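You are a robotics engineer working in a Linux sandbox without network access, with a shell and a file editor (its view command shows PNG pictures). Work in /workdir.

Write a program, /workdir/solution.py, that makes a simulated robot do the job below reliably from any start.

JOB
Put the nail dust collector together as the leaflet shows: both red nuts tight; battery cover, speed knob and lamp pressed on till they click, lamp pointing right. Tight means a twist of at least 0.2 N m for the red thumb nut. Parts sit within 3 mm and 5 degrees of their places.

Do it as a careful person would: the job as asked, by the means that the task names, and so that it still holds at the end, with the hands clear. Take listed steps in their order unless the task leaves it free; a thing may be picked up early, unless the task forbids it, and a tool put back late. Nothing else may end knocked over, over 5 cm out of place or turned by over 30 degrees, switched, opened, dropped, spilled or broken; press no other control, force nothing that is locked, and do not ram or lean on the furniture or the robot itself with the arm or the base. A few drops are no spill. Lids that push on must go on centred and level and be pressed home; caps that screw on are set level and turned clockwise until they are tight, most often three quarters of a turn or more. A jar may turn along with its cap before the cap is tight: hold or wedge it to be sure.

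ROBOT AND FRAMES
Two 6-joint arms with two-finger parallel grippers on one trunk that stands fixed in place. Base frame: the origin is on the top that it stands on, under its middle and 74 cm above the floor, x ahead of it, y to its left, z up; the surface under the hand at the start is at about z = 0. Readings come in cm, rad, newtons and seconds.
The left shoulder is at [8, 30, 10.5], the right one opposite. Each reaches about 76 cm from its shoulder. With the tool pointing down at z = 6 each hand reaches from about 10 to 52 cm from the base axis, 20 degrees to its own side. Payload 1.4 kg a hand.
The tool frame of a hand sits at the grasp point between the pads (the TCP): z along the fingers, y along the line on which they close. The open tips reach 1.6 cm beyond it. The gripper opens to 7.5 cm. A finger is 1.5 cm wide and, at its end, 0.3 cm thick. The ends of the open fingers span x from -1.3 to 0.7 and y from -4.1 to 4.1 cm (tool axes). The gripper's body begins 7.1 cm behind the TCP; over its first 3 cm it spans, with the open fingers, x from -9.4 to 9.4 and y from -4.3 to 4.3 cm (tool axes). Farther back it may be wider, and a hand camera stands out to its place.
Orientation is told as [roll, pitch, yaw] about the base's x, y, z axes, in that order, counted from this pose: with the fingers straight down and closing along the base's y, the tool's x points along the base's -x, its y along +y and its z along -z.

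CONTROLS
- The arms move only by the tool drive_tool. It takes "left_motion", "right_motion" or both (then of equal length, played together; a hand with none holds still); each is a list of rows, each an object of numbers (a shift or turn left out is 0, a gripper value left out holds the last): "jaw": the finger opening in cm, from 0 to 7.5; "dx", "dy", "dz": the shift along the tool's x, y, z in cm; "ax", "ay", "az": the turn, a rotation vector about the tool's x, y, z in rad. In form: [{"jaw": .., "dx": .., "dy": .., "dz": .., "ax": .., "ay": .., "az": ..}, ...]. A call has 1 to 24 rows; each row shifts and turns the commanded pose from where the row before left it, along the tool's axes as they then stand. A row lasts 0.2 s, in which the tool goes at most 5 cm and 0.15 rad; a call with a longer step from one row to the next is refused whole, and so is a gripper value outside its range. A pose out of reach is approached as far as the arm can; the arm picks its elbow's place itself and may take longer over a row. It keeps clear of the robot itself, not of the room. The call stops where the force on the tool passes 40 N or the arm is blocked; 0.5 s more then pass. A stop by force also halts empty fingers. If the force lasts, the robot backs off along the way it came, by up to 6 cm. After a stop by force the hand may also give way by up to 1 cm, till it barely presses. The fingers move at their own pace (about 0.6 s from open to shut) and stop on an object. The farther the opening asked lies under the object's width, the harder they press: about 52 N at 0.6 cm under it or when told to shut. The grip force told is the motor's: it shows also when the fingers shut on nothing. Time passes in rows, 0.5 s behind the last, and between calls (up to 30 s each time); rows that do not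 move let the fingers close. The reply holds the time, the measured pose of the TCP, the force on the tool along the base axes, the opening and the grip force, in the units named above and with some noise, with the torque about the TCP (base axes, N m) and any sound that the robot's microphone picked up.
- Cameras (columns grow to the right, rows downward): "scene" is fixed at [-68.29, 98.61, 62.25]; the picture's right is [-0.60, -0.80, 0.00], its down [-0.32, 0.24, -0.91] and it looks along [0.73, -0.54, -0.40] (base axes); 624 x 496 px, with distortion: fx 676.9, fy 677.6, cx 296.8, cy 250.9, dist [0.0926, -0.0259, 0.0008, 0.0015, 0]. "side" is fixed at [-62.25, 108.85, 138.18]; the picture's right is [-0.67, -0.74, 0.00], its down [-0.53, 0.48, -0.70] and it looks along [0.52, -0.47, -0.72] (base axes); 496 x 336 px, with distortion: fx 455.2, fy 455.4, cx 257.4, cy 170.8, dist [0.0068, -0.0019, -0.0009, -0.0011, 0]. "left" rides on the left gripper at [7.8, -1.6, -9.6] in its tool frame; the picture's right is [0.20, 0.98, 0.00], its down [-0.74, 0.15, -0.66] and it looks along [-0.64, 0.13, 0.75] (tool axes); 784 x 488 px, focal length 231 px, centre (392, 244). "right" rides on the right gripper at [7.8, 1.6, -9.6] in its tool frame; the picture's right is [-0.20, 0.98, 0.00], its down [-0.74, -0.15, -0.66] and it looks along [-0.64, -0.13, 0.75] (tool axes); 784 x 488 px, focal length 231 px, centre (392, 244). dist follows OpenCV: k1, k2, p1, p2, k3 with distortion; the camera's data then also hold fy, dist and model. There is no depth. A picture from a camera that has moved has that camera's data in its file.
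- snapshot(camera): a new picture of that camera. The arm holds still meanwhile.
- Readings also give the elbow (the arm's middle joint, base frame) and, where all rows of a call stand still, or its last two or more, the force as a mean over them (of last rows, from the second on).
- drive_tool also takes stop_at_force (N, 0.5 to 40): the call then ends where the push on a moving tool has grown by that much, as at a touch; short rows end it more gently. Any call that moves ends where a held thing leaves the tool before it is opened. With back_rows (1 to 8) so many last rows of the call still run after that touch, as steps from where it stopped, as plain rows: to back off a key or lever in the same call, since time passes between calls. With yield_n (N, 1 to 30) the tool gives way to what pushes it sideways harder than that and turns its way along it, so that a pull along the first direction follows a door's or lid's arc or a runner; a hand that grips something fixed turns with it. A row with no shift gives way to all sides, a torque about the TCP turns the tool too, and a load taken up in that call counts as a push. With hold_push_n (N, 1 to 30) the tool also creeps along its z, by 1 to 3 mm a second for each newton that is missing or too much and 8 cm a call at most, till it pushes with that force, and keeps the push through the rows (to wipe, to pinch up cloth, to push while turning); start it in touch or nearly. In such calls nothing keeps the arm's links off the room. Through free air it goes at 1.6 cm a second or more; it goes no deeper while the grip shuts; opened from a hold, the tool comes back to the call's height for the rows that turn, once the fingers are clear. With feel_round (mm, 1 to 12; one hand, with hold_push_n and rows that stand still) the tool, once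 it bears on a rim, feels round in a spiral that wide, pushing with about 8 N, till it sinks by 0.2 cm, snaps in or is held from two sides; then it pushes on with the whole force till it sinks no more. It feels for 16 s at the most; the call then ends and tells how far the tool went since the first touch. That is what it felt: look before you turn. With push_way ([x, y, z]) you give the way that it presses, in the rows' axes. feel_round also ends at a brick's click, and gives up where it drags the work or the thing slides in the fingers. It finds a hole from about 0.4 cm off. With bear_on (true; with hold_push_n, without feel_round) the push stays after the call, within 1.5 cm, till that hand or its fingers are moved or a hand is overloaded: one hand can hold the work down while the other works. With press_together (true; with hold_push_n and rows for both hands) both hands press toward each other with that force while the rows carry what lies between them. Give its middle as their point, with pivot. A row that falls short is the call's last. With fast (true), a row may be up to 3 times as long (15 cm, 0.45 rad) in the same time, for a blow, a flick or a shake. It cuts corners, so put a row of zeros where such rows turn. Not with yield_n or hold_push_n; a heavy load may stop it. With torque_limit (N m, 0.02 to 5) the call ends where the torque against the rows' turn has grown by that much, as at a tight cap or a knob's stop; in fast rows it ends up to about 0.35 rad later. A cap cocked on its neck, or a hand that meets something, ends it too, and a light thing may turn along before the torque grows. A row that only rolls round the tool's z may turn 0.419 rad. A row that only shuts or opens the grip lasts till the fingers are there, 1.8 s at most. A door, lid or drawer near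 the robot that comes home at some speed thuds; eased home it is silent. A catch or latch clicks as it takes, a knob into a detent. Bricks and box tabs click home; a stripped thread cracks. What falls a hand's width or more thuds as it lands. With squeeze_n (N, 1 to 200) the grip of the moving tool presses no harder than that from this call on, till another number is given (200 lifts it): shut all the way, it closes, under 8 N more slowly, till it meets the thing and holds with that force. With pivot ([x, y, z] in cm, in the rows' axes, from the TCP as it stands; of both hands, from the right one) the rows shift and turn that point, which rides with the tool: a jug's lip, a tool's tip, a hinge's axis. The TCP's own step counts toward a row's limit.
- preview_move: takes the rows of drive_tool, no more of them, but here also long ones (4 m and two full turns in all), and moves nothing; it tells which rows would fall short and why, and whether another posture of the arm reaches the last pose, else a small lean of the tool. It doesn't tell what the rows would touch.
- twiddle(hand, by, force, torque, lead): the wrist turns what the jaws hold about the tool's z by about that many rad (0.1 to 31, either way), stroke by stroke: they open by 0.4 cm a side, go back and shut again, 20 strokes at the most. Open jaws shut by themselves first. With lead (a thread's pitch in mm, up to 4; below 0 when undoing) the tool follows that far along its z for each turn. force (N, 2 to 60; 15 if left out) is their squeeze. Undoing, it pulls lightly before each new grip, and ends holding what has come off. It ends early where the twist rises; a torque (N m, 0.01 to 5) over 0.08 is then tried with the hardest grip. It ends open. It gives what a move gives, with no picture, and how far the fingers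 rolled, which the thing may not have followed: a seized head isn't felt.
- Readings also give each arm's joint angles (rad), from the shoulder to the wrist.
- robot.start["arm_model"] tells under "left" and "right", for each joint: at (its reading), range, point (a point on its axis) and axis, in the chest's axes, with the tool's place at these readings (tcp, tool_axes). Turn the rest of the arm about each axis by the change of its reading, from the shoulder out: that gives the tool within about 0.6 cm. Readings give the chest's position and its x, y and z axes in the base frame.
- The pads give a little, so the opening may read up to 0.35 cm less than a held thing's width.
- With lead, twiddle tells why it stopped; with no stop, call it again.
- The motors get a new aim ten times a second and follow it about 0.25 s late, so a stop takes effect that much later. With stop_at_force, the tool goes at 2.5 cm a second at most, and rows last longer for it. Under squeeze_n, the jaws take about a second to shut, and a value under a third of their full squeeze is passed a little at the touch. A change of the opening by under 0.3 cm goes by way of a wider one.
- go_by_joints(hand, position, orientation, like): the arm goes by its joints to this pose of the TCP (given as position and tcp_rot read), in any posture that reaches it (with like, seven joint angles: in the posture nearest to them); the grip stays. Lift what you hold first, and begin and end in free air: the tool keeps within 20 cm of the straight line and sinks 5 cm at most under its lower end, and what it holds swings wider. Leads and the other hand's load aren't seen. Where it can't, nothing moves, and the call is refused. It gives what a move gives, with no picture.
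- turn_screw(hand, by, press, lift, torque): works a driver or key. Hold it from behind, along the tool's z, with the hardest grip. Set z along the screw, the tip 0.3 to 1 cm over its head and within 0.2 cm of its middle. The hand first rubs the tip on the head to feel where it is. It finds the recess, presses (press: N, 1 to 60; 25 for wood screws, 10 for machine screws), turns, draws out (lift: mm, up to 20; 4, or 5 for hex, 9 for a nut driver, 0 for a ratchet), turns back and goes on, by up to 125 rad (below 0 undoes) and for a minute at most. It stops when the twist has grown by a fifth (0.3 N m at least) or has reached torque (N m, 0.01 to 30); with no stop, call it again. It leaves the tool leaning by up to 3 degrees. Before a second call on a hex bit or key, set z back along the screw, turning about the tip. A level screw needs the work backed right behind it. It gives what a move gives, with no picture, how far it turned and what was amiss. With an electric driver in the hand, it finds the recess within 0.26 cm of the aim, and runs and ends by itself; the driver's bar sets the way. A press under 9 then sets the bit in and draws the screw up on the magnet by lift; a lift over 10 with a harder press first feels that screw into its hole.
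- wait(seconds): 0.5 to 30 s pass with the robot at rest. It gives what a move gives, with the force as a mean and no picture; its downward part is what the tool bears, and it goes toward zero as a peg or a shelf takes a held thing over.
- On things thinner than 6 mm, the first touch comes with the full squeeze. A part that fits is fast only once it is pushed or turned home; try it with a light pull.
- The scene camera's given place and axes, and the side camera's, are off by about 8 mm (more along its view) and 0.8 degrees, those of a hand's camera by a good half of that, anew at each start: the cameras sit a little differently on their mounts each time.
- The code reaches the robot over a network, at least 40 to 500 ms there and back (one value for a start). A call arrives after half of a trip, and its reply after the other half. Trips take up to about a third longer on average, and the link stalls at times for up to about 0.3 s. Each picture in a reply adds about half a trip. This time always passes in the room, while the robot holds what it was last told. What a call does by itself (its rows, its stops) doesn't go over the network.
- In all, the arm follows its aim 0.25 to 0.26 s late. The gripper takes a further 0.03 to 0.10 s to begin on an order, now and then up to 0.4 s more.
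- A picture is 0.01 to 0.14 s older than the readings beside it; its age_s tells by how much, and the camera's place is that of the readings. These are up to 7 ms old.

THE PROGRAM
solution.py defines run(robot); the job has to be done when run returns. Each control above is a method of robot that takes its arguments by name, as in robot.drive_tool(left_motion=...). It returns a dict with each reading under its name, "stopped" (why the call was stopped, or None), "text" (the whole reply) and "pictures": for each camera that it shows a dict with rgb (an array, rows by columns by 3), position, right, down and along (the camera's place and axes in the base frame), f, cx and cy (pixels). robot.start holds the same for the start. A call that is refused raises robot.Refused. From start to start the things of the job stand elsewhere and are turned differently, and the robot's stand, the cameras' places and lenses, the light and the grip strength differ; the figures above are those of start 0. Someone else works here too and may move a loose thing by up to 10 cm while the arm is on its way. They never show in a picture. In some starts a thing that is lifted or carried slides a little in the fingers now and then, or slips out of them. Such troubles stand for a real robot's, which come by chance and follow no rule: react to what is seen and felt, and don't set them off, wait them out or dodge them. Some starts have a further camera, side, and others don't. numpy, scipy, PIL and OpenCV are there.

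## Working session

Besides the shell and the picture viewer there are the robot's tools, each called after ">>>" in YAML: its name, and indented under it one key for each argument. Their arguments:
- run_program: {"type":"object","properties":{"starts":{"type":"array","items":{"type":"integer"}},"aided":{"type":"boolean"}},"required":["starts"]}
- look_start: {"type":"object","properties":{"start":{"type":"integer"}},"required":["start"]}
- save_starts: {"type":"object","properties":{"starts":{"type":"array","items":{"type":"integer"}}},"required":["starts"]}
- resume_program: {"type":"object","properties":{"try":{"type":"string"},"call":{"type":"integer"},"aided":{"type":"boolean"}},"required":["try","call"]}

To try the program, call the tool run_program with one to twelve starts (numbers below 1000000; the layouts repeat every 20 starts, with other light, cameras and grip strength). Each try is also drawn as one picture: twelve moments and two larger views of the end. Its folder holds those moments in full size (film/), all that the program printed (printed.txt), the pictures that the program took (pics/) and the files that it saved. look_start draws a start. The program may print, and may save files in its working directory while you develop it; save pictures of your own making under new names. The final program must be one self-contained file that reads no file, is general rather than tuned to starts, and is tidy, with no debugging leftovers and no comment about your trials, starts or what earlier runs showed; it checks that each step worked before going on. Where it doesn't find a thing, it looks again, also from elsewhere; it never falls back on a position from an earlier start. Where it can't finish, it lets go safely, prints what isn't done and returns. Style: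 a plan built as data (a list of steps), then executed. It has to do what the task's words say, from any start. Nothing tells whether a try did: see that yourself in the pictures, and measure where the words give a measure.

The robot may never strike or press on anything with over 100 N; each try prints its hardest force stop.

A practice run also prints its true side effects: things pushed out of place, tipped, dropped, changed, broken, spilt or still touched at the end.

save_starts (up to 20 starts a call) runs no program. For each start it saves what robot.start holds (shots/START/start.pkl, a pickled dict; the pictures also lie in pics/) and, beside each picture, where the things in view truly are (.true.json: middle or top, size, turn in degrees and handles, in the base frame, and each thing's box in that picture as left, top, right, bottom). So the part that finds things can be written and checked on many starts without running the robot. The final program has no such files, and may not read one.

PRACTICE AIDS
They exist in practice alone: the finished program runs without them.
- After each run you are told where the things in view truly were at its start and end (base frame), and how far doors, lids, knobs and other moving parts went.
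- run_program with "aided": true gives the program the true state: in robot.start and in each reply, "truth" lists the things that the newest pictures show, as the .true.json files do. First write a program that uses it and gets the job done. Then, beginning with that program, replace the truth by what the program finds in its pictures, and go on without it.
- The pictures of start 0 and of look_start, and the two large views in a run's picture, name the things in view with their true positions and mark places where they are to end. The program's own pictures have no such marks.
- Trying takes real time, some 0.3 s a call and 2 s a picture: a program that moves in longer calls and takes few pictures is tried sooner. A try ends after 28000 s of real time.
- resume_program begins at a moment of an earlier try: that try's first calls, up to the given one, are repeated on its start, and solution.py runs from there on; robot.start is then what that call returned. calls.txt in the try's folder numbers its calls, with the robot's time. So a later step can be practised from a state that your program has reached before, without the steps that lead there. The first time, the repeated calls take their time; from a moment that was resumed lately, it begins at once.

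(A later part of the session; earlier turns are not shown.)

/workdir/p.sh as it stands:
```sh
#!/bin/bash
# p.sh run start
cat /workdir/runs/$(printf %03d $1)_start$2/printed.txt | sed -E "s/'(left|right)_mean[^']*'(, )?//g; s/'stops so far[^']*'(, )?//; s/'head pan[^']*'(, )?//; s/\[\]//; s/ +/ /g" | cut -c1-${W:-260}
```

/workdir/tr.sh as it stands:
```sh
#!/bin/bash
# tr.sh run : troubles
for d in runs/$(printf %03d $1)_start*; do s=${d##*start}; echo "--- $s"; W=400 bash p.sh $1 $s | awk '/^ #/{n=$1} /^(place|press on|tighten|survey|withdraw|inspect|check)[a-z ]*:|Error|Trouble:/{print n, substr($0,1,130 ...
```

>>> run_program:
  starts: [133,144,141,128,135,132,143,139,131,137,138,127]
  aided: true

```text
start 133: the program ran to its end; ended at 1381 s after 666 calls; force stops 0; side effects: none; picture: runs/041_start133/film.png
truly, at the start (base frame, cm): dust collector housing middle [31.0, -20.6, 4.8], turned -90.0 degrees; fan unit middle [13.0, -49.0, 2.0], turned 95.0 degrees; pleated filter middle [20.7, 11.5, 1.3], turned 4.0 degrees; metal grille middle [43.9, 13.1, 0.9], turned -86.0 degrees; battery pack middle [8.4, -63.6, 1.2], turned 29.0 degrees; dust brush middle [47.7, -15.4, 3.4], turned 55.0 degrees; wrist rest middle [55.6, -49.1, 1.7], turned 17.0 degrees; red thumb nut middle [28.8, -61.9, 0.8], turned -180.0 degrees; red thumb nut middle [16.4, -31.8, 0.8], turned -141.0 degrees; battery cover middle [36.2, -47.6, 0.9], turned -154.0 degrees; speed knob middle [21.8, -44.1, 0.9], turned -17.0 degrees; clip-on lamp middle [53.6, -60.2, 4.9], turned 74.0 degrees
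truly, at the end (base frame, cm): dust collector housing middle [30.9, -20.5, 4.8], turned -90.0 degrees; fan unit middle [28.5, -20.6, 2.9], turned -90.0 degrees; pleated filter middle [28.5, -20.6, 6.5], turned 89.0 degrees; metal grille middle [28.5, -20.5, 8.8], turned -90.0 degrees; battery pack middle [28.5, -6.7, 8.7], turned 90.0 degrees; dust brush middle [35.8, -34.3, 10.9], turned 24.0 degrees; wrist rest middle [38.1, -20.5, 10.2], turned 90.0 degrees; red thumb nut middle [28.5, -14.5, 4.1], turned -134.0 degrees; red thumb nut middle [28.4, -26.5, 4.1], turned -147.0 degrees; battery cover middle [28.5, -6.7, 9.4], turned -90.0 degrees; speed knob middle [25.4, -34.3, 9.5], turned 12.0 degrees; clip-on lamp middle [36.6, -8.4, 13.5], turned -90.0 degrees; folded purple t-shirt middle [26.6, 72.3, 0.9], turned -91.0 degrees
True T[-0.15  0.08] z-0.04 yaw0 tilt0
   > speed knob FOUND [ 0.63  0.62] [ 25.47 -33.87   8.48] False T[ 0.15 -0.06] z0.01 yaw102 tilt0
   > speed knob JUDGE [ 0.07  0.04 -0.03 -0.33  0.39  0.01] -0.01 True T[ 0.15 -0.06] z0.01 yaw102 tilt0
   > wrist rest FOUND [ 0.66  0.65] [ 38.16 -20.20   8.37] False T[ 0.00  0.08] z-0.04 yaw-180 tilt0
   > wrist rest JUDGE [-0.03  0.09 -0.08  0.17  0.02 -0.02] -0.07 True T[ 0.00  0.08] z-0.04 yaw-180 tilt0
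   > lamp FOUND [ 0.32  0.32] [36.62 -6.46  8.47] False T[-0.11  0.15] z0.01 yaw0 tilt0
   > lamp JUDGE [-0.10  0.05 -0.01 -0.48 -0.04 -0.31] -0.0 True T[-0.11  0.15] z0.01 yaw0 tilt0
   > brush FOUND [ 0.60  0.60] [ 35.87 -33.88   7.43] False T[ 0.15 -0.04] z-0.02 yaw114 tilt0
   > brush JUDGE [ 0.02  0.06 -0.02 -0.15  0.40  0.01] -0.0 True T[ 0.15 -0.04] z-0.02 yaw114 tilt0
=== STEP 15 withdraw cpu 159
STATE s15 call 665
  #666 t1380.9 r [ 18.69 -50.05  23.94] F [0.6, 3.2, -4.9] [-0.11, 0.0, -0.06] g 4.51 0.0   
STATE end call 666
                                                                                                                                                                                                                                                                                                                                                                                                                                                                                                                                                                                                                                                                                                                                                                                                                                                                                                                                                                                                                                                                                                                                                                                                                                                                                                                                                                                                                                                                                                                                                            
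ALL OK []

start 144: the program ran to its end; ended at 1584 s after 779 calls; force stops 0; side effects: none; picture: runs/041_start144/film.png
truly, at the start (base frame, cm): dust collector housing middle [33.1, 23.5, 4.8], turned 4.0 degrees; fan unit middle [11.2, -12.9, 2.0], turned 172.0 degrees; pleated filter middle [26.7, 50.5, 1.3], turned -130.0 degrees; metal grille middle [54.2, 47.5, 0.9], turned 169.0 degrees; battery pack middle [33.5, -30.1, 1.2], turned 80.0 degrees; dust brush middle [16.0, 3.4, 3.4], turned 139.0 degrees; wrist rest middle [34.6, 3.5, 1.7], turned 24.0 degrees; red thumb nut middle [13.0, -33.4, 0.8], turned 3.0 degrees; red thumb nut middle [32.8, -16.8, 0.8], turned -66.0 degrees; battery cover middle [44.8, -33.4, 0.9], turned -144.0 degrees; speed knob middle [44.4, -25.4, 0.9], turned 152.0 degrees; clip-on lamp middle [28.1, -40.5, 4.9], turned -174.0 degrees; dust collector leaflet middle [61.9, 7.2, 13.3], turned -90.0 degrees
truly, at the end (base frame, cm): dust collector housing middle [33.0, 23.4, 4.8], turned 4.0 degrees; fan unit middle [33.2, 20.9, 2.9], turned -176.0 degrees; pleated filter middle [33.1, 20.8, 6.5], turned -176.0 degrees; metal grille middle [33.3, 21.0, 8.8], turned -176.0 degrees; battery pack middle [19.4, 20.0, 8.7], turned -176.0 degrees; dust brush middle [46.4, 29.4, 10.9], turned -156.0 degrees; wrist rest middle [32.5, 30.6, 10.2], turned 4.0 degrees; red thumb nut middle [39.2, 21.3, 4.1], turned -76.0 degrees; battery cover middle [19.4, 20.0, 9.4], turned 4.0 degrees; speed knob middle [47.2, 18.9, 9.5], turned -85.0 degrees; clip-on lamp middle [20.5, 28.2, 13.5], turned 4.0 degrees; sealed teal polish bottle middle [-17.4, -49.3, 3.6], turned -169.0 degrees; sealed red polish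 bottle middle [-17.4, -42.3, 3.6], turned -180.0 degrees; sealed white polish bottle middle [-17.4, -56.3, 2.9], turned -158.0 degrees
ilt0
   > speed knob FOUND [ 0.63  0.66] [ 47.07  18.73   8.57] False T[ 0.20 -0.04] z0.01 yaw-89 tilt0
   > speed knob JUDGE [ 0.04  0.00 -0.00  0.07  0.05  0.01] -0.0 True T[ 0.20 -0.04] z0.01 yaw-89 tilt0
   > wrist rest FOUND [ 0.70  0.70] [ 32.58  30.39   8.39] False T[ 0.00  0.10] z-0.04 yaw0 tilt0
   > wrist rest JUDGE [ 0.04  0.08 -0.14  0.11  0.07 -0.01] -0.12 True T[ 0.00  0.10] z-0.04 yaw0 tilt0
   > lamp FOUND [ 0.54  0.55] [ 18.99  27.82   8.47] False T[-0.14  0.11] z0.01 yaw0 tilt0
   > lamp JUDGE [-0.04  0.01 -0.10 -0.03  0.01  0.02] -0.1 True T[-0.14  0.11] z0.01 yaw0 tilt0
   > brush FOUND [ 0.71  0.71] [ 46.31  29.09   7.50] False T[ 0.14  0.11] z-0.02 yaw-160 tilt0
   > brush JUDGE [-0.00  0.01 -0.02  0.05  0.14  0.00] -0.02 True T[ 0.14  0.11] z-0.02 yaw-160 tilt0
=== STEP 15 withdraw cpu 171
STATE s15 call 778
  #779 t1583.5 l [ 18.66  49.76  23.97] F [0.4, 0.8, -0.3] [-0.07, -0.06, 0.0] g 4.42 0.0   ['head pan, tilt: [0.145, 1.056]']
STATE end call 779
                                                                                                                                                                                                                                                                                                                                                                                                                                                                                                                                                                                                                                                                                                                                                                                                                                                                                                                                                                                                                                                                                                                                                                                                                                                                                                                           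                                                                                                                                                                                                                                 
ALL OK []

start 141: the program ran to its end; ended at 1410 s after 723 calls; force stops 0; side effects: none; picture: runs/041_start141/film.png
truly, at the start (base frame, cm): dust collector housing middle [37.7, 23.0, 4.8], turned -86.0 degrees; fan unit middle [21.2, -11.6, 2.0], turned -168.0 degrees; pleated filter middle [20.7, 50.1, 1.3], turned -177.0 degrees; metal grille middle [51.4, 56.1, 0.9], turned -38.0 degrees; battery pack middle [22.2, -25.7, 1.2], turned -78.0 degrees; dust brush middle [51.5, -33.1, 3.4], turned -72.0 degrees; wrist rest middle [49.3, -11.5, 1.7], turned -90.0 degrees; red thumb nut middle [14.1, 14.0, 0.8], turned -74.0 degrees; red thumb nut middle [65.1, -7.3, 0.8], turned -32.0 degrees; battery cover middle [37.4, -12.3, 0.9], turned 75.0 degrees; speed knob middle [36.6, -1.4, 0.9], turned -129.0 degrees; clip-on lamp middle [43.7, -26.9, 4.9], turned -12.0 degrees; dust collector leaflet middle [63.1, 18.8, 13.3], turned -90.0 degrees
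truly, at the end (base frame, cm): dust collector housing middle [37.7, 23.0, 4.8], turned -86.0 degrees; fan unit middle [35.2, 22.9, 2.9], turned -86.0 degrees; pleated filter middle [35.1, 22.9, 6.5], turned 94.0 degrees; metal grille middle [35.1, 22.8, 8.8], turned -86.0 degrees; battery pack middle [34.1, 36.6, 8.7], turned 94.0 degrees; dust brush middle [43.7, 9.6, 10.9], turned -7.0 degrees; wrist rest middle [44.8, 23.5, 10.2], turned 94.0 degrees; battery cover middle [34.1, 36.6, 9.4], turned 94.0 degrees; speed knob middle [33.2, 8.8, 9.5], turned -141.0 degrees; clip-on lamp middle [42.3, 35.5, 13.5], turned -85.0 degrees; sealed white polish bottle middle [-17.4, -46.3, 2.9], turned -158.0 degrees; sealed teal polish bottle middle [-17.4, -39.3, 3.6], turned -169.0 degrees
 T[-0.17 -0.17] z-0.04 yaw-180 tilt0
   > speed knob FOUND [ 0.63  0.62] [ 33.29   8.85   8.67] False T[ 0.20 -0.04] z0.01 yaw-55 tilt0
   > speed knob JUDGE [ 0.05  0.00 -0.00 -0.06  0.23  0.00] 0.0 True T[ 0.20 -0.04] z0.01 yaw-55 tilt0
   > wrist rest FOUND [ 0.72  0.72] [ 44.89  23.40   8.49] False T[-0.00 -0.00] z-0.04 yaw-180 tilt0
   > wrist rest JUDGE [ 0.05  0.10 -0.14  0.11  0.08 -0.03] -0.12 True T[-0.00 -0.00] z-0.04 yaw-180 tilt0
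   > lamp FOUND [ 0.42  0.42] [ 42.31  37.02   8.61] False T[-0.16 -0.09] z0.01 yaw1 tilt0
   > lamp JUDGE [-0.07  0.12 -0.06 -0.14 -0.13 -0.47] -0.05 True T[-0.16 -0.09] z0.01 yaw1 tilt0
   > brush FOUND [ 0.70  0.70] [ 43.62   9.60   7.59] False T[ 0.14  0.11] z-0.02 yaw79 tilt0
   > brush JUDGE [ 0.08 -0.03 -0.02 -0.27 -0.09 -0.02] -0.01 True T[ 0.14  0.11] z-0.02 yaw79 tilt0
=== STEP 15 withdraw cpu 144
STATE s15 call 722
  #723 t1409.5 l [ 18.89  49.91  23.82] F [1.5, 0.6, 0.6] [-0.02, 0.01, -0.02] g 3.15 0.1   
STATE end call 723
                                                                                                                                                                                                                                                                                                                                                                                                                                                                                                                                                                                                                                                                                                                                                                                                                                                                                                                                                                                                                                                                                                                                                                                                                                                                                                                                                                                                                                                                                                                                                            
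ALL OK []

start 128: the program ran to its end; ended at 1367 s after 732 calls; force stops 0; side effects: none; picture: runs/041_start128/film.png
truly, at the start (base frame, cm): dust collector housing middle [29.3, 18.7, 4.8], turned -86.0 degrees; fan unit middle [27.2, -8.8, 2.0], turned -89.0 degrees; pleated filter middle [13.3, 49.5, 1.3], turned 71.0 degrees; metal grille middle [41.0, 55.1, 0.9], turned -125.0 degrees; battery pack middle [28.4, -27.1, 1.2], turned 78.0 degrees; dust brush middle [47.7, -1.4, 3.4], turned 82.0 degrees; wrist rest middle [60.6, -16.3, 1.7], turned -48.0 degrees; red thumb nut middle [9.9, -0.5, 0.8], turned -115.0 degrees; red thumb nut middle [19.3, -9.1, 0.8], turned 1.0 degrees; battery cover middle [40.2, -21.4, 0.9], turned -125.0 degrees; speed knob middle [43.5, -6.9, 0.9], turned -104.0 degrees; clip-on lamp middle [44.1, -32.9, 4.9], turned 8.0 degrees; dust collector leaflet middle [62.8, 18.8, 13.3], turned -92.0 degrees
truly, at the end (base frame, cm): dust collector housing middle [29.1, 18.8, 4.8], turned -86.0 degrees; fan unit middle [26.7, 18.7, 2.9], turned -86.0 degrees; pleated filter middle [26.6, 18.7, 6.5], turned -86.0 degrees; metal grille middle [26.5, 18.7, 8.8], turned 94.0 degrees; battery pack middle [25.7, 32.4, 8.7], turned -86.0 degrees; dust brush middle [35.0, 5.4, 10.9], turned 101.0 degrees; wrist rest middle [36.4, 19.3, 10.2], turned 94.0 degrees; red thumb nut middle [26.2, 24.6, 4.1], turned -97.0 degrees; red thumb nut middle [27.0, 12.6, 4.1], turned 38.0 degrees; battery cover middle [25.7, 32.4, 9.4], turned 94.0 degrees; speed knob middle [24.6, 4.6, 9.5], turned -85.0 degrees; clip-on lamp middle [33.9, 31.3, 13.5], turned -86.0 degrees; sealed teal polish bottle middle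 [-17.4, -39.3, 3.6], turned -169.0 degrees
rue T[-0.15  0.03] z-0.04 yaw-180 tilt0
   > speed knob FOUND [ 0.71  0.70] [ 24.63   4.67   8.64] False T[ 0.20 -0.04] z0.01 yaw1 tilt0
   > speed knob JUDGE [ 0.08 -0.04  0.01 -0.13  0.40 -0.01] 0.02 True T[ 0.20 -0.04] z0.01 yaw1 tilt0
   > wrist rest FOUND [ 0.77  0.76] [ 36.37  19.19   8.52] False T[ 0.01  0.20] z-0.04 yaw-180 tilt0
   > wrist rest JUDGE [ 0.02  0.09 -0.05  0.31  0.24  0.22] 0.0 True T[ 0.01  0.20] z-0.04 yaw-180 tilt0
   > lamp FOUND [ 0.54  0.53] [ 33.89  32.74   8.60] False T[-0.14  0.11] z0.01 yaw0 tilt0
   > lamp JUDGE [-0.02  0.08 -0.01 -0.05  0.04 -0.33] -0.01 True T[-0.14  0.11] z0.01 yaw0 tilt0
   > brush FOUND [ 0.76  0.75] [ 35.02   5.43   7.59] False T[ 0.13  0.01] z-0.02 yaw-173 tilt0
   > brush JUDGE [ 0.01  0.00  0.03 -0.21 -0.24  0.00] 0.04 True T[ 0.13  0.01] z-0.02 yaw-173 tilt0
=== STEP 15 withdraw cpu 149
STATE s15 call 731
  #732 t1366.4 l [ 18.50  49.59  23.76] F [0.4, -1.2, -1.8] [0.03, 0.0, 0.04] g 3.15 0.1   
STATE end call 732
                                                                                                                                                                                                                                                                                                                                                                                                                                                                                                                                                                                                                                                                                                                                                                                                                                                                                                                                                                                                                                                                                                                                                                                                                                                                                                                                                                                                                       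                                                                                                                                     
ALL OK []

start 135: the program ran to its end; ended at 1185 s after 699 calls; force stops 0; side effects: none; picture: runs/041_start135/film.png
truly, at the start (base frame, cm): dust collector housing middle [26.1, 5.3, 4.8], turned 163.0 degrees; fan unit middle [18.7, -43.9, 2.0], turned -132.0 degrees; pleated filter middle [24.3, 37.6, 1.3], turned 174.0 degrees; metal grille middle [48.3, 30.8, 0.9], turned -174.0 degrees; battery pack middle [16.5, -23.4, 1.2], turned -142.0 degrees; dust brush middle [40.0, -16.6, 3.4], turned -159.0 degrees; wrist rest middle [56.5, -33.7, 1.7], turned -172.0 degrees; red thumb nut middle [35.2, -22.5, 0.8], turned 73.0 degrees; red thumb nut middle [46.7, -20.7, 0.8], turned 103.0 degrees; battery cover middle [38.7, -35.0, 0.9], turned -100.0 degrees; speed knob middle [32.0, -28.5, 0.9], turned -119.0 degrees; clip-on lamp middle [58.3, -49.4, 4.9], turned -61.0 degrees; dust collector leaflet middle [62.4, -2.2, 13.3], turned -87.0 degrees
truly, at the end (base frame, cm): dust collector housing middle [26.0, 5.4, 4.8], turned 163.0 degrees; fan unit middle [26.7, 7.8, 2.9], turned 163.0 degrees; pleated filter middle [26.7, 7.8, 6.5], turned 163.0 degrees; metal grille middle [26.7, 7.8, 8.8], turned 163.0 degrees; battery pack middle [39.9, 3.8, 8.7], turned 164.0 degrees; dust brush middle [11.4, 4.6, 10.9], turned -70.0 degrees; wrist rest middle [23.9, -1.5, 10.2], turned 163.0 degrees; red thumb nut middle [32.5, 6.0, 4.1], turned -122.0 degrees; battery cover middle [39.9, 3.8, 9.4], turned -17.0 degrees; speed knob middle [14.4, 14.7, 9.5], turned -46.0 degrees; clip-on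 lamp middle [36.0, -3.5, 13.5], turned 163.0 degrees
0.01 True T[-0.11 -0.06] z-0.04 yaw-180 tilt0
   > speed knob FOUND [ 0.46  0.46] [ 14.62  14.71   8.53] False T[ 0.16 -0.06] z0.01 yaw151 tilt0
   > speed knob JUDGE [ 0.04 -0.02 -0.05  0.31  0.04  0.00] -0.04 True T[ 0.16 -0.06] z0.01 yaw151 tilt0
   > wrist rest FOUND [ 0.46  0.52] [24.16 -1.24  8.41] False T[-0.01  0.09] z-0.04 yaw0 tilt0
   > wrist rest JUDGE [-0.01 -0.02 -0.11 -0.89 -0.29  0.26] -0.03 True T[-0.01  0.09] z-0.04 yaw0 tilt0
   > lamp FOUND [ 0.23  0.23] [37.77 -3.67  8.55] False T[-0.18  0.04] z0.01 yaw0 tilt0
   > lamp JUDGE [-0.09 -0.01 -0.03  0.01 -0.03  0.00] -0.02 True T[-0.18  0.04] z0.01 yaw0 tilt0
   > brush FOUND [ 0.54  0.53] [ 11.71   4.73   7.47] False T[ 0.08  0.09] z-0.02 yaw127 tilt0
   > brush JUDGE [-0.02  0.00 -0.03  0.34  0.02  0.00] -0.02 True T[ 0.08  0.09] z-0.02 yaw127 tilt0
=== STEP 15 withdraw cpu 134
STATE s15 call 698
  #699 t1184.7 r [ 19.10 -50.09  24.12] F [1.4, -0.1, 1.8] [-0.01, 0.0, -0.04] g 4.5 0.1   
STATE end call 699
                                                                                                                                                                                                                                                                                                                                                                                                                                                                                                                                                                                                                                                                                                                                                                                                                                                                                                                                                                                                                                                                                                                                                                                                                                                                                                                                                                                                             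                                                                                                                                               
ALL OK []

start 132: the program ran to its end; ended at 1120 s after 662 calls; force stops 0; side effects: none; picture: runs/041_start132/film.png
truly, at the start (base frame, cm): dust collector housing middle [25.7, -5.4, 4.8], turned -161.0 degrees; fan unit middle [20.4, -34.6, 2.0], turned 92.0 degrees; pleated filter middle [26.8, 24.5, 1.3], turned 50.0 degrees; metal grille middle [53.4, 28.9, 0.9], turned -170.0 degrees; battery pack middle [39.7, -63.5, 1.2], turned 22.0 degrees; dust brush middle [11.6, -46.2, 3.4], turned -118.0 degrees; wrist rest middle [45.7, -44.5, 1.7], turned -3.0 degrees; red thumb nut middle [52.6, -54.4, 0.8], turned -69.0 degrees; red thumb nut middle [35.2, -31.5, 0.8], turned 10.0 degrees; battery cover middle [20.7, -49.8, 0.9], turned 0.0 degrees; speed knob middle [29.3, -39.8, 0.9], turned -110.0 degrees; clip-on lamp middle [27.5, -59.3, 4.9], turned -70.0 degrees; dust collector leaflet middle [61.1, -11.1, 13.3], turned -88.0 degrees
truly, at the end (base frame, cm): dust collector housing middle [25.6, -5.5, 4.8], turned -161.0 degrees; fan unit middle [24.8, -3.1, 2.9], turned -161.0 degrees; pleated filter middle [24.9, -3.1, 6.5], turned -161.0 degrees; metal grille middle [24.9, -3.0, 8.8], turned -161.0 degrees; battery pack middle [37.9, 1.3, 8.7], turned -161.0 degrees; dust brush middle [14.1, -14.7, 10.9], turned 22.0 degrees; wrist rest middle [28.0, -12.2, 10.2], turned 19.0 degrees; red thumb nut middle [19.2, -5.0, 4.1], turned 176.0 degrees; battery cover middle [37.9, 1.4, 9.4], turned -161.0 degrees; speed knob middle [10.8, -4.7, 9.5], turned -22.0 degrees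; clip-on lamp middle [39.0, -6.8, 13.5], turned -161.0 degrees; folded purple t-shirt middle [26.6, 82.3, 0.9], turned -91.0 degrees
2 True T[-0.23 -0.04] z-0.04 yaw0 tilt0
   > speed knob FOUND [ 0.53  0.54] [11.06 -4.68  8.51] False T[ 0.08 -0.13] z0.01 yaw139 tilt0
   > speed knob JUDGE [ 0.01  0.01 -0.06 -0.10  0.16  0.00] -0.06 True T[ 0.08 -0.13] z0.01 yaw139 tilt0
   > wrist rest FOUND [ 0.42  0.42] [ 28.16 -12.05   8.39] False T[-0.09 -0.00] z-0.04 yaw-180 tilt0
   > wrist rest JUDGE [-0.07  0.02 -0.13 -0.18 -0.16 -0.03] -0.1 True T[-0.09 -0.00] z-0.04 yaw-180 tilt0
   > lamp FOUND [ 0.22  0.23] [40.52 -6.08  8.57] False T[-0.26  0.04] z0.01 yaw0 tilt0
   > lamp JUDGE [-0.06  0.01 -0.02 -0.13  0.02 -0.10] -0.01 True T[-0.26  0.04] z0.01 yaw0 tilt0
   > brush FOUND [ 0.60  0.58] [ 14.43 -14.52   7.51] False T[ 0.22  0.01] z-0.02 yaw-177 tilt0
   > brush JUDGE [ 0.06  0.04  0.00  0.06  0.03 -0.00] 0.0 True T[ 0.22  0.01] z-0.02 yaw-177 tilt0
=== STEP 15 withdraw cpu 136
STATE s15 call 661
  #662 t1120.2 r [ 18.61 -49.96  23.81] F [0.3, 0.4, -1.9] [-0.04, 0.02, -0.04] g 4.5 0.1   
STATE end call 662
                                                                                                                                                                                                                                                                                                                                                                                                                                                                                                                                                                                                                                                                                                                                                                                                                                                                                                                                                                                                                                                                                                                                                                                                                                                                                                                             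                                                                                                                                                                                                                               
ALL OK []

start 143: the program ran to its end; ended at 1242 s after 670 calls; force stops 0; side effects: none; picture: runs/041_start143/film.png
truly, at the start (base frame, cm): dust collector housing middle [24.7, 5.4, 4.8], turned 176.0 degrees; fan unit middle [17.5, -19.1, 2.0], turned -10.0 degrees; pleated filter middle [22.7, 28.8, 1.3], turned -1.0 degrees; metal grille middle [48.7, 53.0, 0.9], turned 135.0 degrees; battery pack middle [23.6, -32.1, 1.2], turned -3.0 degrees; dust brush middle [46.1, -25.7, 3.4], turned -85.0 degrees; wrist rest middle [55.2, -21.2, 1.7], turned 90.0 degrees; red thumb nut middle [38.0, -12.0, 0.8], turned -60.0 degrees; red thumb nut middle [29.9, -21.5, 0.8], turned 161.0 degrees; battery cover middle [38.3, -27.3, 0.9], turned -81.0 degrees; speed knob middle [40.2, -20.1, 0.9], turned 52.0 degrees; clip-on lamp middle [37.6, -42.0, 4.9], turned 157.0 degrees; dust collector leaflet middle [61.0, 14.8, 13.3], turned -92.0 degrees
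truly, at the end (base frame, cm): dust collector housing middle [24.5, 5.3, 4.8], turned 176.0 degrees; fan unit middle [24.7, 7.8, 2.9], turned 176.0 degrees; pleated filter middle [24.6, 7.9, 6.5], turned -3.0 degrees; metal grille middle [24.5, 7.8, 8.8], turned -4.0 degrees; battery pack middle [38.4, 6.9, 8.7], turned 176.0 degrees; dust brush middle [10.4, 1.2, 10.9], turned -13.0 degrees; wrist rest middle [24.1, -1.8, 10.2], turned -4.0 degrees; red thumb nut middle [30.6, 7.5, 4.1], turned -86.0 degrees; battery cover middle [38.4, 7.0, 9.4], turned -4.0 degrees; speed knob middle [11.1, 11.7, 9.5], turned 108.0 degrees; clip-on lamp middle [36.3, -1.0, 13.5], turned 176.0 degrees; sealed teal polish bottle middle [-17.4, -49.3, 3.6], turned -169.0 degrees; sealed white polish bottle middle [-17.4, -56.3, 2.9], turned -158.0 degrees; sealed red polish bottle middle [-17.4, -42.3, 3.6], turned -180.0 degrees
 T[-0.10 -0.19] z-0.04 yaw-180 tilt0
   > speed knob FOUND [ 0.63  0.61] [ 11.06  11.37   8.68] False T[ 0.16 -0.01] z0.01 yaw-68 tilt0
   > speed knob JUDGE [-0.02 -0.05 -0.07  0.16 -0.02 -0.01] -0.06 True T[ 0.16 -0.01] z0.01 yaw-68 tilt0
   > wrist rest FOUND [ 0.56  0.62] [24.09 -2.00  8.57] False T[-0.10 -0.01] z-0.04 yaw-180 tilt0
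   > wrist rest JUDGE [-0.13 -0.00 -0.14 -0.06  0.01 -0.11] -0.13 True T[-0.10 -0.01] z-0.04 yaw-180 tilt0
   > lamp FOUND [ 0.36  0.36] [37.79 -1.16  8.71] False T[-0.22 -0.09] z0.01 yaw0 tilt0
   > lamp JUDGE [-0.11 -0.04 -0.02  0.21  0.01 -0.14] -0.02 True T[-0.22 -0.09] z0.01 yaw0 tilt0
   > brush FOUND [ 0.61  0.60] [ 10.46   0.96   7.65] False T[ 0.13  0.13] z-0.02 yaw171 tilt0
   > brush JUDGE [-0.00 -0.01 -0.04  0.00 -0.00 -0.00] -0.04 True T[ 0.13  0.13] z-0.02 yaw171 tilt0
=== STEP 15 withdraw cpu 138
STATE s15 call 669
  #670 t1241.6 r [ 18.87 -49.80  23.67] F [0.5, 1.3, -1.2] [-0.02, -0.01, -0.03] g 4.51 0.0   
STATE end call 670
                                                                                                                                                                                                                                                                                                                                                                                                                                                                                                                                                                                                                                                                                                                                                                                                                                                                                                                                                                                                                                                                                                                                                                                                                                                                                                                                                                                                                                                                                                                                                            
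ALL OK []

start 139: the program ran to its end; ended at 1158 s after 698 calls; force stops 0; side effects: none; picture: runs/041_start139/film.png
truly, at the start (base frame, cm): dust collector housing middle [27.3, -14.8, 4.8], turned 179.0 degrees; fan unit middle [19.7, -48.4, 2.0], turned 102.0 degrees; pleated filter middle [21.6, 12.3, 1.3], turned 122.0 degrees; metal grille middle [49.9, 17.9, 0.9], turned -179.0 degrees; battery pack middle [21.9, -66.0, 1.2], turned -5.0 degrees; dust brush middle [31.3, -48.4, 3.4], turned -52.0 degrees; wrist rest middle [39.9, -72.8, 1.7], turned 13.0 degrees; red thumb nut middle [59.6, -54.3, 0.8], turned -133.0 degrees; red thumb nut middle [37.9, -35.2, 0.8], turned 161.0 degrees; battery cover middle [34.3, -58.2, 0.9], turned -88.0 degrees; speed knob middle [46.7, -45.4, 0.9], turned 105.0 degrees; clip-on lamp middle [50.5, -53.9, 4.9], turned 129.0 degrees; sealed red polish bottle middle [-17.4, -72.3, 3.6], turned -180.0 degrees; sealed teal polish bottle middle [-17.4, -79.3, 3.6], turned -169.0 degrees
truly, at the end (base frame, cm): dust collector housing middle [27.2, -14.7, 4.8], turned 179.0 degrees; fan unit middle [27.2, -12.2, 2.9], turned 179.0 degrees; pleated filter middle [27.2, -12.2, 6.5], turned -1.0 degrees; metal grille middle [27.1, -12.2, 8.8], turned 180.0 degrees; battery pack middle [41.0, -12.4, 8.7], turned 179.0 degrees; dust brush middle [13.3, -19.5, 10.9], turned 37.0 degrees; wrist rest middle [27.2, -21.9, 10.2], turned -1.0 degrees; red thumb nut middle [21.2, -12.2, 4.1], turned 165.0 degrees; red thumb nut middle [33.2, -12.3, 4.1], turned -139.0 degrees; battery cover middle [41.0, -12.4, 9.4], turned -1.0 degrees; speed knob middle [13.4, -9.1, 9.5], turned 104.0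 degrees; clip-on lamp middle [39.3, -20.5, 13.5], turned 179.0 degrees; folded purple t-shirt middle [26.6, 72.3, 0.9], turned -91.0 degrees
[-0.11 -0.07] z-0.04 yaw-180 tilt0
   > speed knob FOUND [ 0.52  0.50] [13.78 -8.95  8.59] False T[ 0.25  0.08] z0.01 yaw-75 tilt0
   > speed knob JUDGE [ 0.01  0.00 -0.07  0.18  0.10  0.01] -0.07 True T[ 0.25  0.08] z0.01 yaw-75 tilt0
   > wrist rest FOUND [ 0.58  0.57] [ 27.28 -21.69   8.41] False T[-0.13  0.08] z-0.04 yaw-180 tilt0
   > wrist rest JUDGE [-0.02 -0.01 -0.21 -0.46  0.24 -0.03] -0.15 True T[-0.13  0.08] z-0.04 yaw-180 tilt0
   > lamp FOUND [ 0.44  0.40] [ 41.05 -20.31   8.53] False T[-0.21  0.04] z0.01 yaw0 tilt0
   > lamp JUDGE [-0.12 -0.01 -0.14 -0.19 -0.12 -0.27] -0.13 True T[-0.21  0.04] z0.01 yaw0 tilt0
   > brush FOUND [ 0.59  0.57] [ 13.60 -19.30   7.51] False T[ 0.16  0.10] z-0.02 yaw-142 tilt0
   > brush JUDGE [ 0.05 -0.03 -0.10  0.47 -0.02 -0.01] -0.08 True T[ 0.16  0.10] z-0.02 yaw-142 tilt0
=== STEP 15 withdraw cpu 146
STATE s15 call 697
  #698 t1157.7 r [ 18.84 -49.61  23.74] F [0.0, 1.0, -1.1] [-0.05, 0.0, 0.02] g 4.52 0.1   
STATE end call 698
                                                                                                                                                                                                                                                                                                                                                                                                                                                                                                                                                                                                                                                                                                                                                                                                                                                                                                                                                                                                                                                                                                                                                                                                                                                                                                                     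                                                                                                                                                                                                                                       
ALL OK []

start 131: the program ran to its end; ended at 1135 s after 604 calls; force stops 0; side effects: none; picture: runs/041_start131/film.png
truly, at the start (base frame, cm): dust collector housing middle [36.3, -7.2, 4.8], turned -95.0 degrees; fan unit middle [22.0, -34.5, 2.0], turned 13.0 degrees; pleated filter middle [26.5, 31.8, 1.3], turned -100.0 degrees; metal grille middle [56.6, 24.6, 0.9], turned -180.0 degrees; battery pack middle [59.0, -50.4, 1.2], turned -135.0 degrees; dust brush middle [35.8, -31.6, 3.4], turned -78.0 degrees; wrist rest middle [48.7, -39.2, 1.7], turned -91.0 degrees; red thumb nut middle [16.2, -15.7, 0.8], turned -14.0 degrees; red thumb nut middle [27.5, -60.6, 0.8], turned 177.0 degrees; battery cover middle [28.2, -49.5, 0.9], turned -67.0 degrees; speed knob middle [41.8, -38.1, 0.9], turned -79.0 degrees; clip-on lamp middle [39.6, -53.7, 4.9], turned 78.0 degrees; sealed red polish bottle middle [-17.4, -62.3, 3.6], turned -180.0 degrees; sealed teal polish bottle middle [-17.4, -69.3, 3.6], turned -169.0 degrees; dust collector leaflet middle [63.0, -8.2, 13.3], turned -91.0 degrees
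truly, at the end (base frame, cm): dust collector housing middle [36.3, -7.1, 4.8], turned -95.0 degrees; fan unit middle [33.7, -6.9, 2.9], turned 85.0 degrees; pleated filter middle [33.7, -7.0, 6.5], turned 85.0 degrees; metal grille middle [33.9, -6.8, 8.8], turned 85.0 degrees; battery pack middle [35.0, 6.9, 8.7], turned -95.0 degrees; dust brush middle [40.0, -21.3, 10.9], turned -39.0 degrees; wrist rest middle [43.4, -7.8, 10.2], turned 85.0 degrees; red thumb nut middle [34.3, -0.9, 4.1], turned 176.0 degrees; red thumb nut middle [33.2, -12.9, 4.1], turned -106.0 degrees; battery cover middle [35.0, 6.8, 9.4], turned -95.0 degrees; speed knob middle [29.5, -20.4, 9.5], turned -53.0 degrees; clip-on lamp middle [42.9, 4.4, 13.5], turned -96.0 degrees; folded purple t-shirt middle [26.6, 82.3, 0.9], turned -91.0 degrees; sealed red polish bottle middle [-17.4, -62.3, 3.6], turned -180.0 degrees
.04] 0.0 True T[-0.08 -0.03] z-0.04 yaw0 tilt0
   > speed knob FOUND [ 0.71  0.74] [ 29.52 -20.33   8.70] False T[ 0.19 -0.17] z0.01 yaw42 tilt0
   > speed knob JUDGE [ 0.04  0.02  0.00 -0.06  0.11 -0.00] 0.0 True T[ 0.19 -0.17] z0.01 yaw42 tilt0
   > wrist rest FOUND [ 0.77  0.76] [43.30 -7.88  8.63] False T[ 0.08  0.01] z-0.04 yaw-180 tilt0
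   > wrist rest JUDGE [ 0.02  0.02 -0.02  0.32  0.08  0.03] 0.0 True T[ 0.08  0.01] z-0.04 yaw-180 tilt0
   > lamp FOUND [ 0.48  0.48] [ 43.09   5.88   8.68] False T[-0.04  0.02] z0.01 yaw-1 tilt0
   > lamp JUDGE [-0.01  0.10 -0.01  0.13 -0.23 -0.38] 0.01 True T[-0.04  0.02] z0.01 yaw-1 tilt0
   > brush FOUND [ 0.65  0.66] [ 39.84 -21.26   7.68] False T[ 0.17 -0.02] z-0.02 yaw56 tilt0
   > brush JUDGE [ 0.01  0.00  0.03  0.05 -0.04 -0.00] 0.03 True T[ 0.17 -0.02] z-0.02 yaw56 tilt0
=== STEP 15 withdraw cpu 130
STATE s15 call 603
  #604 t1134.6 r [ 18.88 -49.71  24.06] F [0.5, -0.3, 0.8] [0.03, 0.0, 0.0] g 4.52 0.1   
STATE end call 604
                                                                                                                                                                                                                                                                                                                                                                                                                                                                                                                                                                                                                                                                                                                                                                                                                                                                                                                                                                                                                                                                                                                                                                                                                                                                                                                                                                                                                                                                                                                                                            
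ALL OK []

start 137: the program ran to its end; ended at 1231 s after 678 calls; force stops 0; side effects: none; picture: runs/041_start137/film.png
truly, at the start (base frame, cm): dust collector housing middle [35.4, 20.4, 4.8], turned 80.0 degrees; fan unit middle [13.1, -7.0, 2.0], turned 90.0 degrees; pleated filter middle [9.0, 53.2, 1.3], turned -54.0 degrees; metal grille middle [43.8, 56.7, 0.9], turned -81.0 degrees; battery pack middle [28.3, -28.0, 1.2], turned 151.0 degrees; dust brush middle [59.7, -4.4, 3.4], turned 57.0 degrees; wrist rest middle [49.3, -11.5, 1.7], turned -90.0 degrees; red thumb nut middle [11.3, -19.4, 0.8], turned 66.0 degrees; red thumb nut middle [19.7, 22.6, 0.8], turned -176.0 degrees; battery cover middle [39.3, -19.5, 0.9], turned -15.0 degrees; speed knob middle [33.7, -5.9, 0.9], turned 171.0 degrees; clip-on lamp middle [53.9, -28.3, 4.9], turned -82.0 degrees; dust collector leaflet middle [61.5, 21.8, 13.3], turned -90.0 degrees
truly, at the end (base frame, cm): dust collector housing middle [35.5, 20.4, 4.8], turned 80.0 degrees; fan unit middle [37.9, 19.9, 2.9], turned 80.0 degrees; pleated filter middle [38.0, 20.0, 6.5], turned -100.0 degrees; metal grille middle [37.9, 20.0, 8.8], turned 80.0 degrees; battery pack middle [35.6, 6.4, 8.7], turned -100.0 degrees; dust brush middle [32.8, 34.7, 10.9], turned -162.0 degrees; wrist rest middle [28.3, 21.5, 10.2], turned -100.0 degrees; red thumb nut middle [36.9, 14.0, 4.1], turned 115.0 degrees; red thumb nut middle [38.9, 25.9, 4.1], turned -61.0 degrees; battery cover middle [35.6, 6.4, 9.4], turned 80.0 degrees; speed knob middle [43.2, 33.1, 9.5], turned -139.0 degrees; clip-on lamp middle [27.9, 9.3, 13.5], turned 80.0 degrees; sealed white polish bottle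 middle [-17.4, -46.3, 2.9], turned -158.0 degrees; sealed teal polish bottle middle [-17.4, -39.3, 3.6], turned -169.0 degrees
ue T[-0.12 -0.05] z-0.04 yaw0 tilt0
   > speed knob FOUND [ 0.69  0.70] [ 43.07  32.78   8.51] False T[ 0.19  0.06] z0.01 yaw141 tilt0
   > speed knob JUDGE [-0.01 -0.03 -0.04  0.22  0.06 -0.01] -0.03 True T[ 0.19  0.06] z0.01 yaw141 tilt0
   > wrist rest FOUND [ 0.72  0.70] [ 28.42  21.40   8.44] False T[-0.17  0.16] z-0.04 yaw-180 tilt0
   > wrist rest JUDGE [-0.05 -0.06 -0.10 -0.23  0.22 -0.02] -0.05 True T[-0.17  0.16] z-0.04 yaw-180 tilt0
   > lamp FOUND [ 0.44  0.44] [ 27.75   7.65   8.45] False T[-0.26  0.01] z0.01 yaw0 tilt0
   > lamp JUDGE [-0.06 -0.14 -0.13  0.14 -0.19 -0.27] -0.12 True T[-0.26  0.01] z0.01 yaw0 tilt0
   > brush FOUND [ 0.62  0.62] [ 32.89  34.51   7.40] False T[-0.04  0.20] z-0.02 yaw118 tilt0
   > brush JUDGE [-0.02 -0.09 -0.11  0.14  0.21 -0.03] -0.1 True T[-0.04  0.20] z-0.02 yaw118 tilt0
=== STEP 15 withdraw cpu 149
STATE s15 call 677
  #678 t1230.5 l [ 18.65  49.84  23.84] F [2.2, 2.1, 3.2] [-0.05, 0.07, 0.06] g 4.5 0.0   
STATE end call 678
                                                                                                                                                                                                                                                                                                                                                                                                                                                                                                                                                                                                                                                                                                                                                                                                                                                                                                                                                                                                                                                                                                                                                                                                                                                                                                                                   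                                                                                                                                                                                                                         
ALL OK []

start 138: the program ran to its end; ended at 1153 s after 658 calls; force stops 0; side effects: none; picture: runs/041_start138/film.png
truly, at the start (base frame, cm): dust collector housing middle [27.5, 0.3, 4.8], turned 160.0 degrees; fan unit middle [19.6, -27.4, 2.0], turned -104.0 degrees; pleated filter middle [24.8, 26.8, 1.3], turned -163.0 degrees; metal grille middle [51.2, 34.0, 0.9], turned -8.0 degrees; battery pack middle [17.0, -42.9, 1.2], turned 100.0 degrees; dust brush middle [33.6, -26.0, 3.4], turned -28.0 degrees; wrist rest middle [59.0, -36.7, 1.7], turned -121.0 degrees; red thumb nut middle [34.9, -48.0, 0.8], turned -50.0 degrees; red thumb nut middle [45.7, -23.2, 0.8], turned -1.0 degrees; battery cover middle [43.0, -39.7, 0.9], turned 100.0 degrees; speed knob middle [30.2, -35.9, 0.9], turned 21.0 degrees; clip-on lamp middle [44.0, -53.7, 4.9], turned -99.0 degrees; dust collector leaflet middle [61.5, -0.3, 13.3], turned -93.0 degrees; sealed red polish bottle middle [-17.4, -52.3, 3.6], turned -180.0 degrees; sealed teal polish bottle middle [-17.4, -59.3, 3.6], turned -169.0 degrees; sealed white polish bottle middle [-17.4, -66.3, 2.9], turned -158.0 degrees
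truly, at the end (base frame, cm): dust collector housing middle [27.5, 0.3, 4.8], turned 160.0 degrees; fan unit middle [28.3, 2.7, 2.9], turned 160.0 degrees; pleated filter middle [28.3, 2.7, 6.5], turned 160.0 degrees; metal grille middle [28.3, 2.8, 8.8], turned -20.0 degrees; battery pack middle [41.4, -2.0, 8.7], turned 160.0 degrees; dust brush middle [12.8, 0.2, 10.9], turned 72.0 degrees; wrist rest middle [25.1, -6.5, 10.2], turned 160.0 degrees; red thumb nut middle [22.7, 4.7, 4.1], turned 78.0 degrees; red thumb nut middle [34.0, 0.7, 4.1], turned 42.0 degrees; battery cover middle [41.3, -2.0, 9.4], turned 160.0 degrees; speed knob middle [16.4, 10.2, 9.5], turned -134.0 degrees; clip-on lamp middle [37.1, -9.0, 13.5], turned 160.0 degrees; sealed red polish bottle middle [-17.4, -52.3, 3.6], turned -180.0 degrees; sealed teal polish bottle middle [-17.4, -59.3, 3.6], turned -169.0 degrees
.26] -0.03 True T[-0.10 -0.08] z-0.04 yaw0 tilt0
   > speed knob FOUND [ 0.61  0.60] [ 16.62  10.36   8.67] False T[ 0.17 -0.07] z0.01 yaw66 tilt0
   > speed knob JUDGE [ 0.02 -0.04 -0.04  0.22  0.12 -0.01] -0.03 True T[ 0.17 -0.07] z0.01 yaw66 tilt0
   > wrist rest FOUND [ 0.61  0.54] [25.15 -6.21  8.44] False T[-0.07  0.09] z-0.04 yaw0 tilt0
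   > wrist rest JUDGE [-0.05  0.01 -0.20 -0.31 -0.36  0.21] -0.12 True T[-0.07  0.09] z-0.04 yaw0 tilt0
   > lamp FOUND [ 0.32  0.33] [38.55 -9.39  8.65] False T[-0.21 -0.09] z0.01 yaw0 tilt0
   > lamp JUDGE [-0.07 -0.05 -0.01  0.19  0.01  0.21] -0.01 True T[-0.21 -0.09] z0.01 yaw0 tilt0
   > brush FOUND [ 0.58  0.59] [ 13.03   0.58   7.55] False T[ 0.13  0.18] z-0.02 yaw-88 tilt0
   > brush JUDGE [ 0.02 -0.01 -0.10  0.27  0.19 -0.00] -0.09 True T[ 0.13  0.18] z-0.02 yaw-88 tilt0
=== STEP 15 withdraw cpu 160
STATE s15 call 657
  #658 t1152.9 r [ 18.73 -49.94  23.98] F [1.7, -1.4, 4.0] [0.0, 0.06, -0.05] g 4.5 0.0   
STATE end call 658
                                                                                                                                                                                                                                                                                                                                                                                                                                                                                                                                                                                                                                                                                                                                                                                                                                                                                                                                                                                                                                                                                                                                                                                                                                                                                                                                                                                                                                                                                                                                                            
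ALL OK []

start 127: the program ran to its end; ended at 1290 s after 734 calls; force stops 0; side effects: none; picture: runs/041_start127/film.png
truly, at the start (base frame, cm): dust collector housing middle [32.9, 24.5, 4.8], turned -91.0 degrees; fan unit middle [21.8, -2.3, 2.0], turned -109.0 degrees; pleated filter middle [8.7, 48.3, 1.3], turned 66.0 degrees; metal grille middle [46.7, 60.7, 0.9], turned 155.0 degrees; battery pack middle [16.7, -28.7, 1.2], turned 104.0 degrees; dust brush middle [37.7, 2.3, 3.4], turned -22.0 degrees; wrist rest middle [60.3, -15.9, 1.7], turned 82.0 degrees; red thumb nut middle [36.8, -20.4, 0.8], turned -114.0 degrees; red thumb nut middle [16.3, 16.4, 0.8], turned -109.0 degrees; battery cover middle [37.7, -12.9, 0.9], turned -114.0 degrees; speed knob middle [39.0, -3.6, 0.9], turned -73.0 degrees; clip-on lamp middle [28.1, -17.6, 4.9], turned 82.0 degrees; dust collector leaflet middle [60.5, 23.2, 13.3], turned -83.0 degrees
truly, at the end (base frame, cm): dust collector housing middle [32.9, 24.6, 4.8], turned -91.0 degrees; fan unit middle [30.3, 24.6, 2.9], turned -91.0 degrees; pleated filter middle [30.4, 24.7, 6.5], turned -91.0 degrees; metal grille middle [30.4, 24.5, 8.8], turned 89.0 degrees; battery pack middle [30.6, 38.4, 8.7], turned 89.0 degrees; dust brush middle [37.6, 10.7, 10.9], turned -8.0 degrees; wrist rest middle [40.1, 24.4, 10.2], turned 88.0 degrees; red thumb nut middle [30.5, 30.6, 4.1], turned -6.0 degrees; red thumb nut middle [30.2, 18.6, 4.1], turned -19.0 degrees; battery cover middle [30.7, 38.4, 9.4], turned -91.0 degrees; speed knob middle [27.1, 10.9, 9.5], turned 15.0 degrees; clip-on lamp middle [38.7, 36.6, 13.5], turned -91.0 degrees; sealed white polish bottle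 middle [-17.4, -46.3, 2.9], turned -158.0 degrees; sealed teal polish bottle middle [-17.4, -39.3, 3.6], turned -169.0 degrees; sealed red polish bottle middle [-17.4, -32.3, 3.6], turned -180.0 degrees
 0.01 True T[-0.11  0.03] z-0.04 yaw0 tilt0
   > speed knob FOUND [ 0.76  0.74] [ 27.37  10.71   8.62] False T[ 0.15 -0.12] z0.01 yaw106 tilt0
   > speed knob JUDGE [ 0.06  0.06 -0.02 -0.41  0.27  0.03] -0.01 True T[ 0.15 -0.12] z0.01 yaw106 tilt0
   > wrist rest FOUND [ 0.75  0.75] [ 40.34  24.10   8.49] False T[ 0.07  0.08] z-0.04 yaw179 tilt0
   > wrist rest JUDGE [ 0.02  0.16 -0.11  0.12 -0.02 -0.44] -0.1 True T[ 0.07  0.08] z-0.04 yaw179 tilt0
   > lamp FOUND [ 0.49  0.49] [ 38.97  37.85   8.61] False T[-0.11  0.04] z0.01 yaw0 tilt0
   > lamp JUDGE [-0.03  0.04 -0.01 -0.40 -0.09 -0.48] 0.0 True T[-0.11  0.04] z0.01 yaw0 tilt0
   > brush FOUND [ 0.75  0.75] [ 37.75  10.55   7.62] False T[ 0.17  0.00] z-0.02 yaw83 tilt0
   > brush JUDGE [-0.02  0.06  0.03 -0.04 -0.09  0.03] 0.03 True T[ 0.17  0.00] z-0.02 yaw83 tilt0
=== STEP 15 withdraw cpu 165
STATE s15 call 733
  #734 t1290.2 l [ 18.89  49.98  23.78] F [0.6, 0.2, -0.8] [0.05, 0.0, 0.04] g 4.5 0.1   
STATE end call 734
                                                                                                                                                                                                                                                                                                                                                                                                                                                                                                                                                                                                                                                                                                                                                                                                                                                                                                                                                                                                                                                                                                                                                                                                                                                       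                                                                                                                                                                                                                                                                                                     
ALL OK []
```

```bash
cd /workdir; bash tr.sh 41 | cut -c1-150; python build.py sol41.py; python lint.py sol41.py; wc sol41.py; awk 'length>130' sol41.py | wc -l; grep -n "self.last\|DEV" sol41.py; cat build.py
```

```text
--- 127
#45 place fan: the fan is not where it should be
#426 place filter: the left arm was held up (stopped in row 8 (left hand): the held thing left the tool; the commanded pose is now the 
--- 128
#642 place wrist rest: the wrist rest is not where it should be
--- 131

--- 132
#530 press on speed knob: the speed knob is not where it should be
--- 133
#573 press on lamp: the lamp is not where it should be
--- 135

--- 137
#260 place second nut: the second nut is not where it should be
--- 138
#45 place fan: the fan is not where it should be
#579 press on lamp: the lamp is not where it should be
--- 139
#656 press on lamp: the lamp is not where it should be
--- 141

--- 143
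#456 place filter: the filter is not where it should be
--- 144
#45 place fan: the fan is not where it should be
#52 place fan: the left arm was held up (the robot goes no farther) +
#57 place fan: the fan is not where it should be
unused global run
 1937 11422 95348 sol41.py
0
411:ERROR_DEVIATIONS = ERROR_UNITS * np.ravel(
818:        doubts = [np.diag(ERROR_DEVIATIONS ** 2)] * len(arms) + [np.eye(6)] * len(things)
import glob,re,sys
src='\n\n\n'.join(open(f).read().strip('\n') for f in sorted(glob.glob('/workdir/src/*.py')))+'\n'
src=''.join(l for l in src.splitlines(True) if not re.match(r'\s*(DEV\(|self\.last = )',l))
open(sys.argv[1],'w').write(src);compile(src,'s','exec')
```

```bash
cd /workdir && ctx(){ echo "--- $1"; W=230 bash p.sh 41 $1 | grep -B${3:-2} -A60 -m1 "$2" | awk -v b=${3:-2} 'NR<=b||/FOUND/{print} /FOUND/{exit}' | sed -E 's/nudge \[[^]]*\]//' | cut -c1-200; }; ctx 133 "lamp is not"; ctx 138 "lamp is not"; ctx 139 "lamp is not" 4; ctx 143 "filter is not" 4; ctx 137 "nut is not"; ctx 132 "knob is not"; ctx 128 "rest is not"; W=200 bash p.sh 41 144 | awk '/^ look #45/{f=1} f{print} /^ #66/{exit}' | sed -E 's/nudge \[[^]]*\]//' | cut -c1-170
```

```text
--- 133
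 #572 t1184.9 r [ 52.56 -62.64 5.37] F [-0.8, 2.0, 0.1] [0.02, 0.0, -0.02] g 3.1 0.1 
 #573 t1187.1 r [ 49.76 -64.47 8.07] F [1.4, -1.8, -0.7] [0.01, -0.02, -0.01] g 3.1 0.1 
 > lamp FOUND [ 0.15 0.08 0.02 0.20 0.06 0.14 0.12 0.06 0.07 0.43 0.44 0.25] [ 64.54 -53.48 1.52] True T[ 48.19 23.55] z-9.39 yaw13 tilt95
--- 138
 #579 t1009.4 r [ 47.67 -50.71 7.42] F [-3.5, 2.3, 1.1] [0.04, -0.07, -0.06] g 4.06 0.1 
 look #580  lamp 0.16/0.19/612
 > lamp FOUND [ 0.61 0.15 0.07 0.11 0.15 0.05 0.12 0.14 0.22 0.07 0.06 0.07] [ 43.90 -51.72 -0.01] False T[-21.98 39.55] z-8.59 yaw101 tilt0
--- 139
 #654 t1075.0 r [ 40.85 -20.78 12.63] F [-2.3, 0.4, -2.1] [0.13, -0.07, 0.03] g 2.05 57.2 
 #655 t1076.0 r [ 40.99 -20.78 12.58] F [-0.2, 0.7, 0.2] [-0.01, 0.02, 0.0] g 3.15 0.0 
 #656 t1077.6 r [ 41.06 -24.11 15.16] F [-1.9, 0.9, -0.7] [0.0, -0.04, 0.0] g 3.15 0.0 
 look #657  housing 0.97/0.37/686| grille 0.90/0.92/530| cover 0.82/0.92/271| rest 0.80/0.99/538[-0.07 0.46 -0.27 -1.26 2.16 -0.42]| lamp 0.49/0.79/302
 > lamp FOUND [ 0.12 0.08 0.11 0.09 0.09 0.03 0.07 0.08 0.04 0.09 0.09 0.01 0.51 0.47] [ 40.99 -20.16 8.67] False T[-0.21 0.04] z0.01 yaw0 tilt0
--- 143
 #455 t852.9 l [ 23.88 5.46 8.87] F [0.1, 0.2, -0.8] [0.01, 0.01, 0.01] g 5.8 0.0 
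 #456 t854.5 l [ 23.91 5.45 11.04] F [0.9, 0.6, -1.4] [0.01, 0.0, 0.0] g 5.8 0.0 
 look #457  housing 0.89/0.83/3487| filter 0.63/0.39/1765[-0.19 0.16 0.19 -1.49 1.67 -0.67]| rest 0.76/0.46/157
 > filter JUDGE [ 0.19 -0.16 0.30 1.49 -1.67 -0.68] 0.75 False T[ 0.08 -0.13] z0.00 yaw-179 tilt0
 > filter FOUND [ 0.09 0.34 0.33] [ 24.55 7.68 5.50] False T[ 0.08 -0.13] z0.00 yaw-179 tilt0
--- 137
 #260 t489.2 l [ 19.86 21.87 4.83] F [0.1, -0.3, 1.4] [0.03, 0.0, 0.03] g 4.28 0.0 
 look #261  housing 0.81/0.74/1501| battery 0.85/0.30/59| nut 0.85/0.78/183| nut 0.01/0.01/191
 > second nut FOUND [ 0.38] [ 21.85 28.64 0.02] False T[-0.05 17.43] z-3.30 yaw107 tilt0
--- 132
 #530 t908.4 r [ 29.51 -39.50 4.89] F [0.0, 0.4, 1.1] [0.03, -0.03, 0.01] g 4.43 0.1 
 look #531  rest 0.85/0.95/232| knob 0.02/0.02/188| lamp 0.79/0.58/330
 > speed knob FOUND [ 0.73 0.73] [ 28.25 -33.63 0.00] False T[-6.64 33.17] z-8.59 yaw60 tilt0
--- 128
 look #643  housing 0.92/0.99/963| grille 0.81/0.73/1011| brush 0.70/0.96/55| rest 0.76/0.93/677[ 0.10 -0.19 0.29 0.30 1.56 0.05]
 > wrist rest JUDGE [ 0.11 -0.19 0.29 0.30 1.56 0.06] 0.59 False T[ 0.01 0.20] z-0.04 yaw-180 tilt0
 > wrist rest FOUND [ 0.27 0.25 0.18 0.68 0.64] [ 36.35 19.26 8.58] False T[ 0.01 0.20] z-0.04 yaw-180 tilt0
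```

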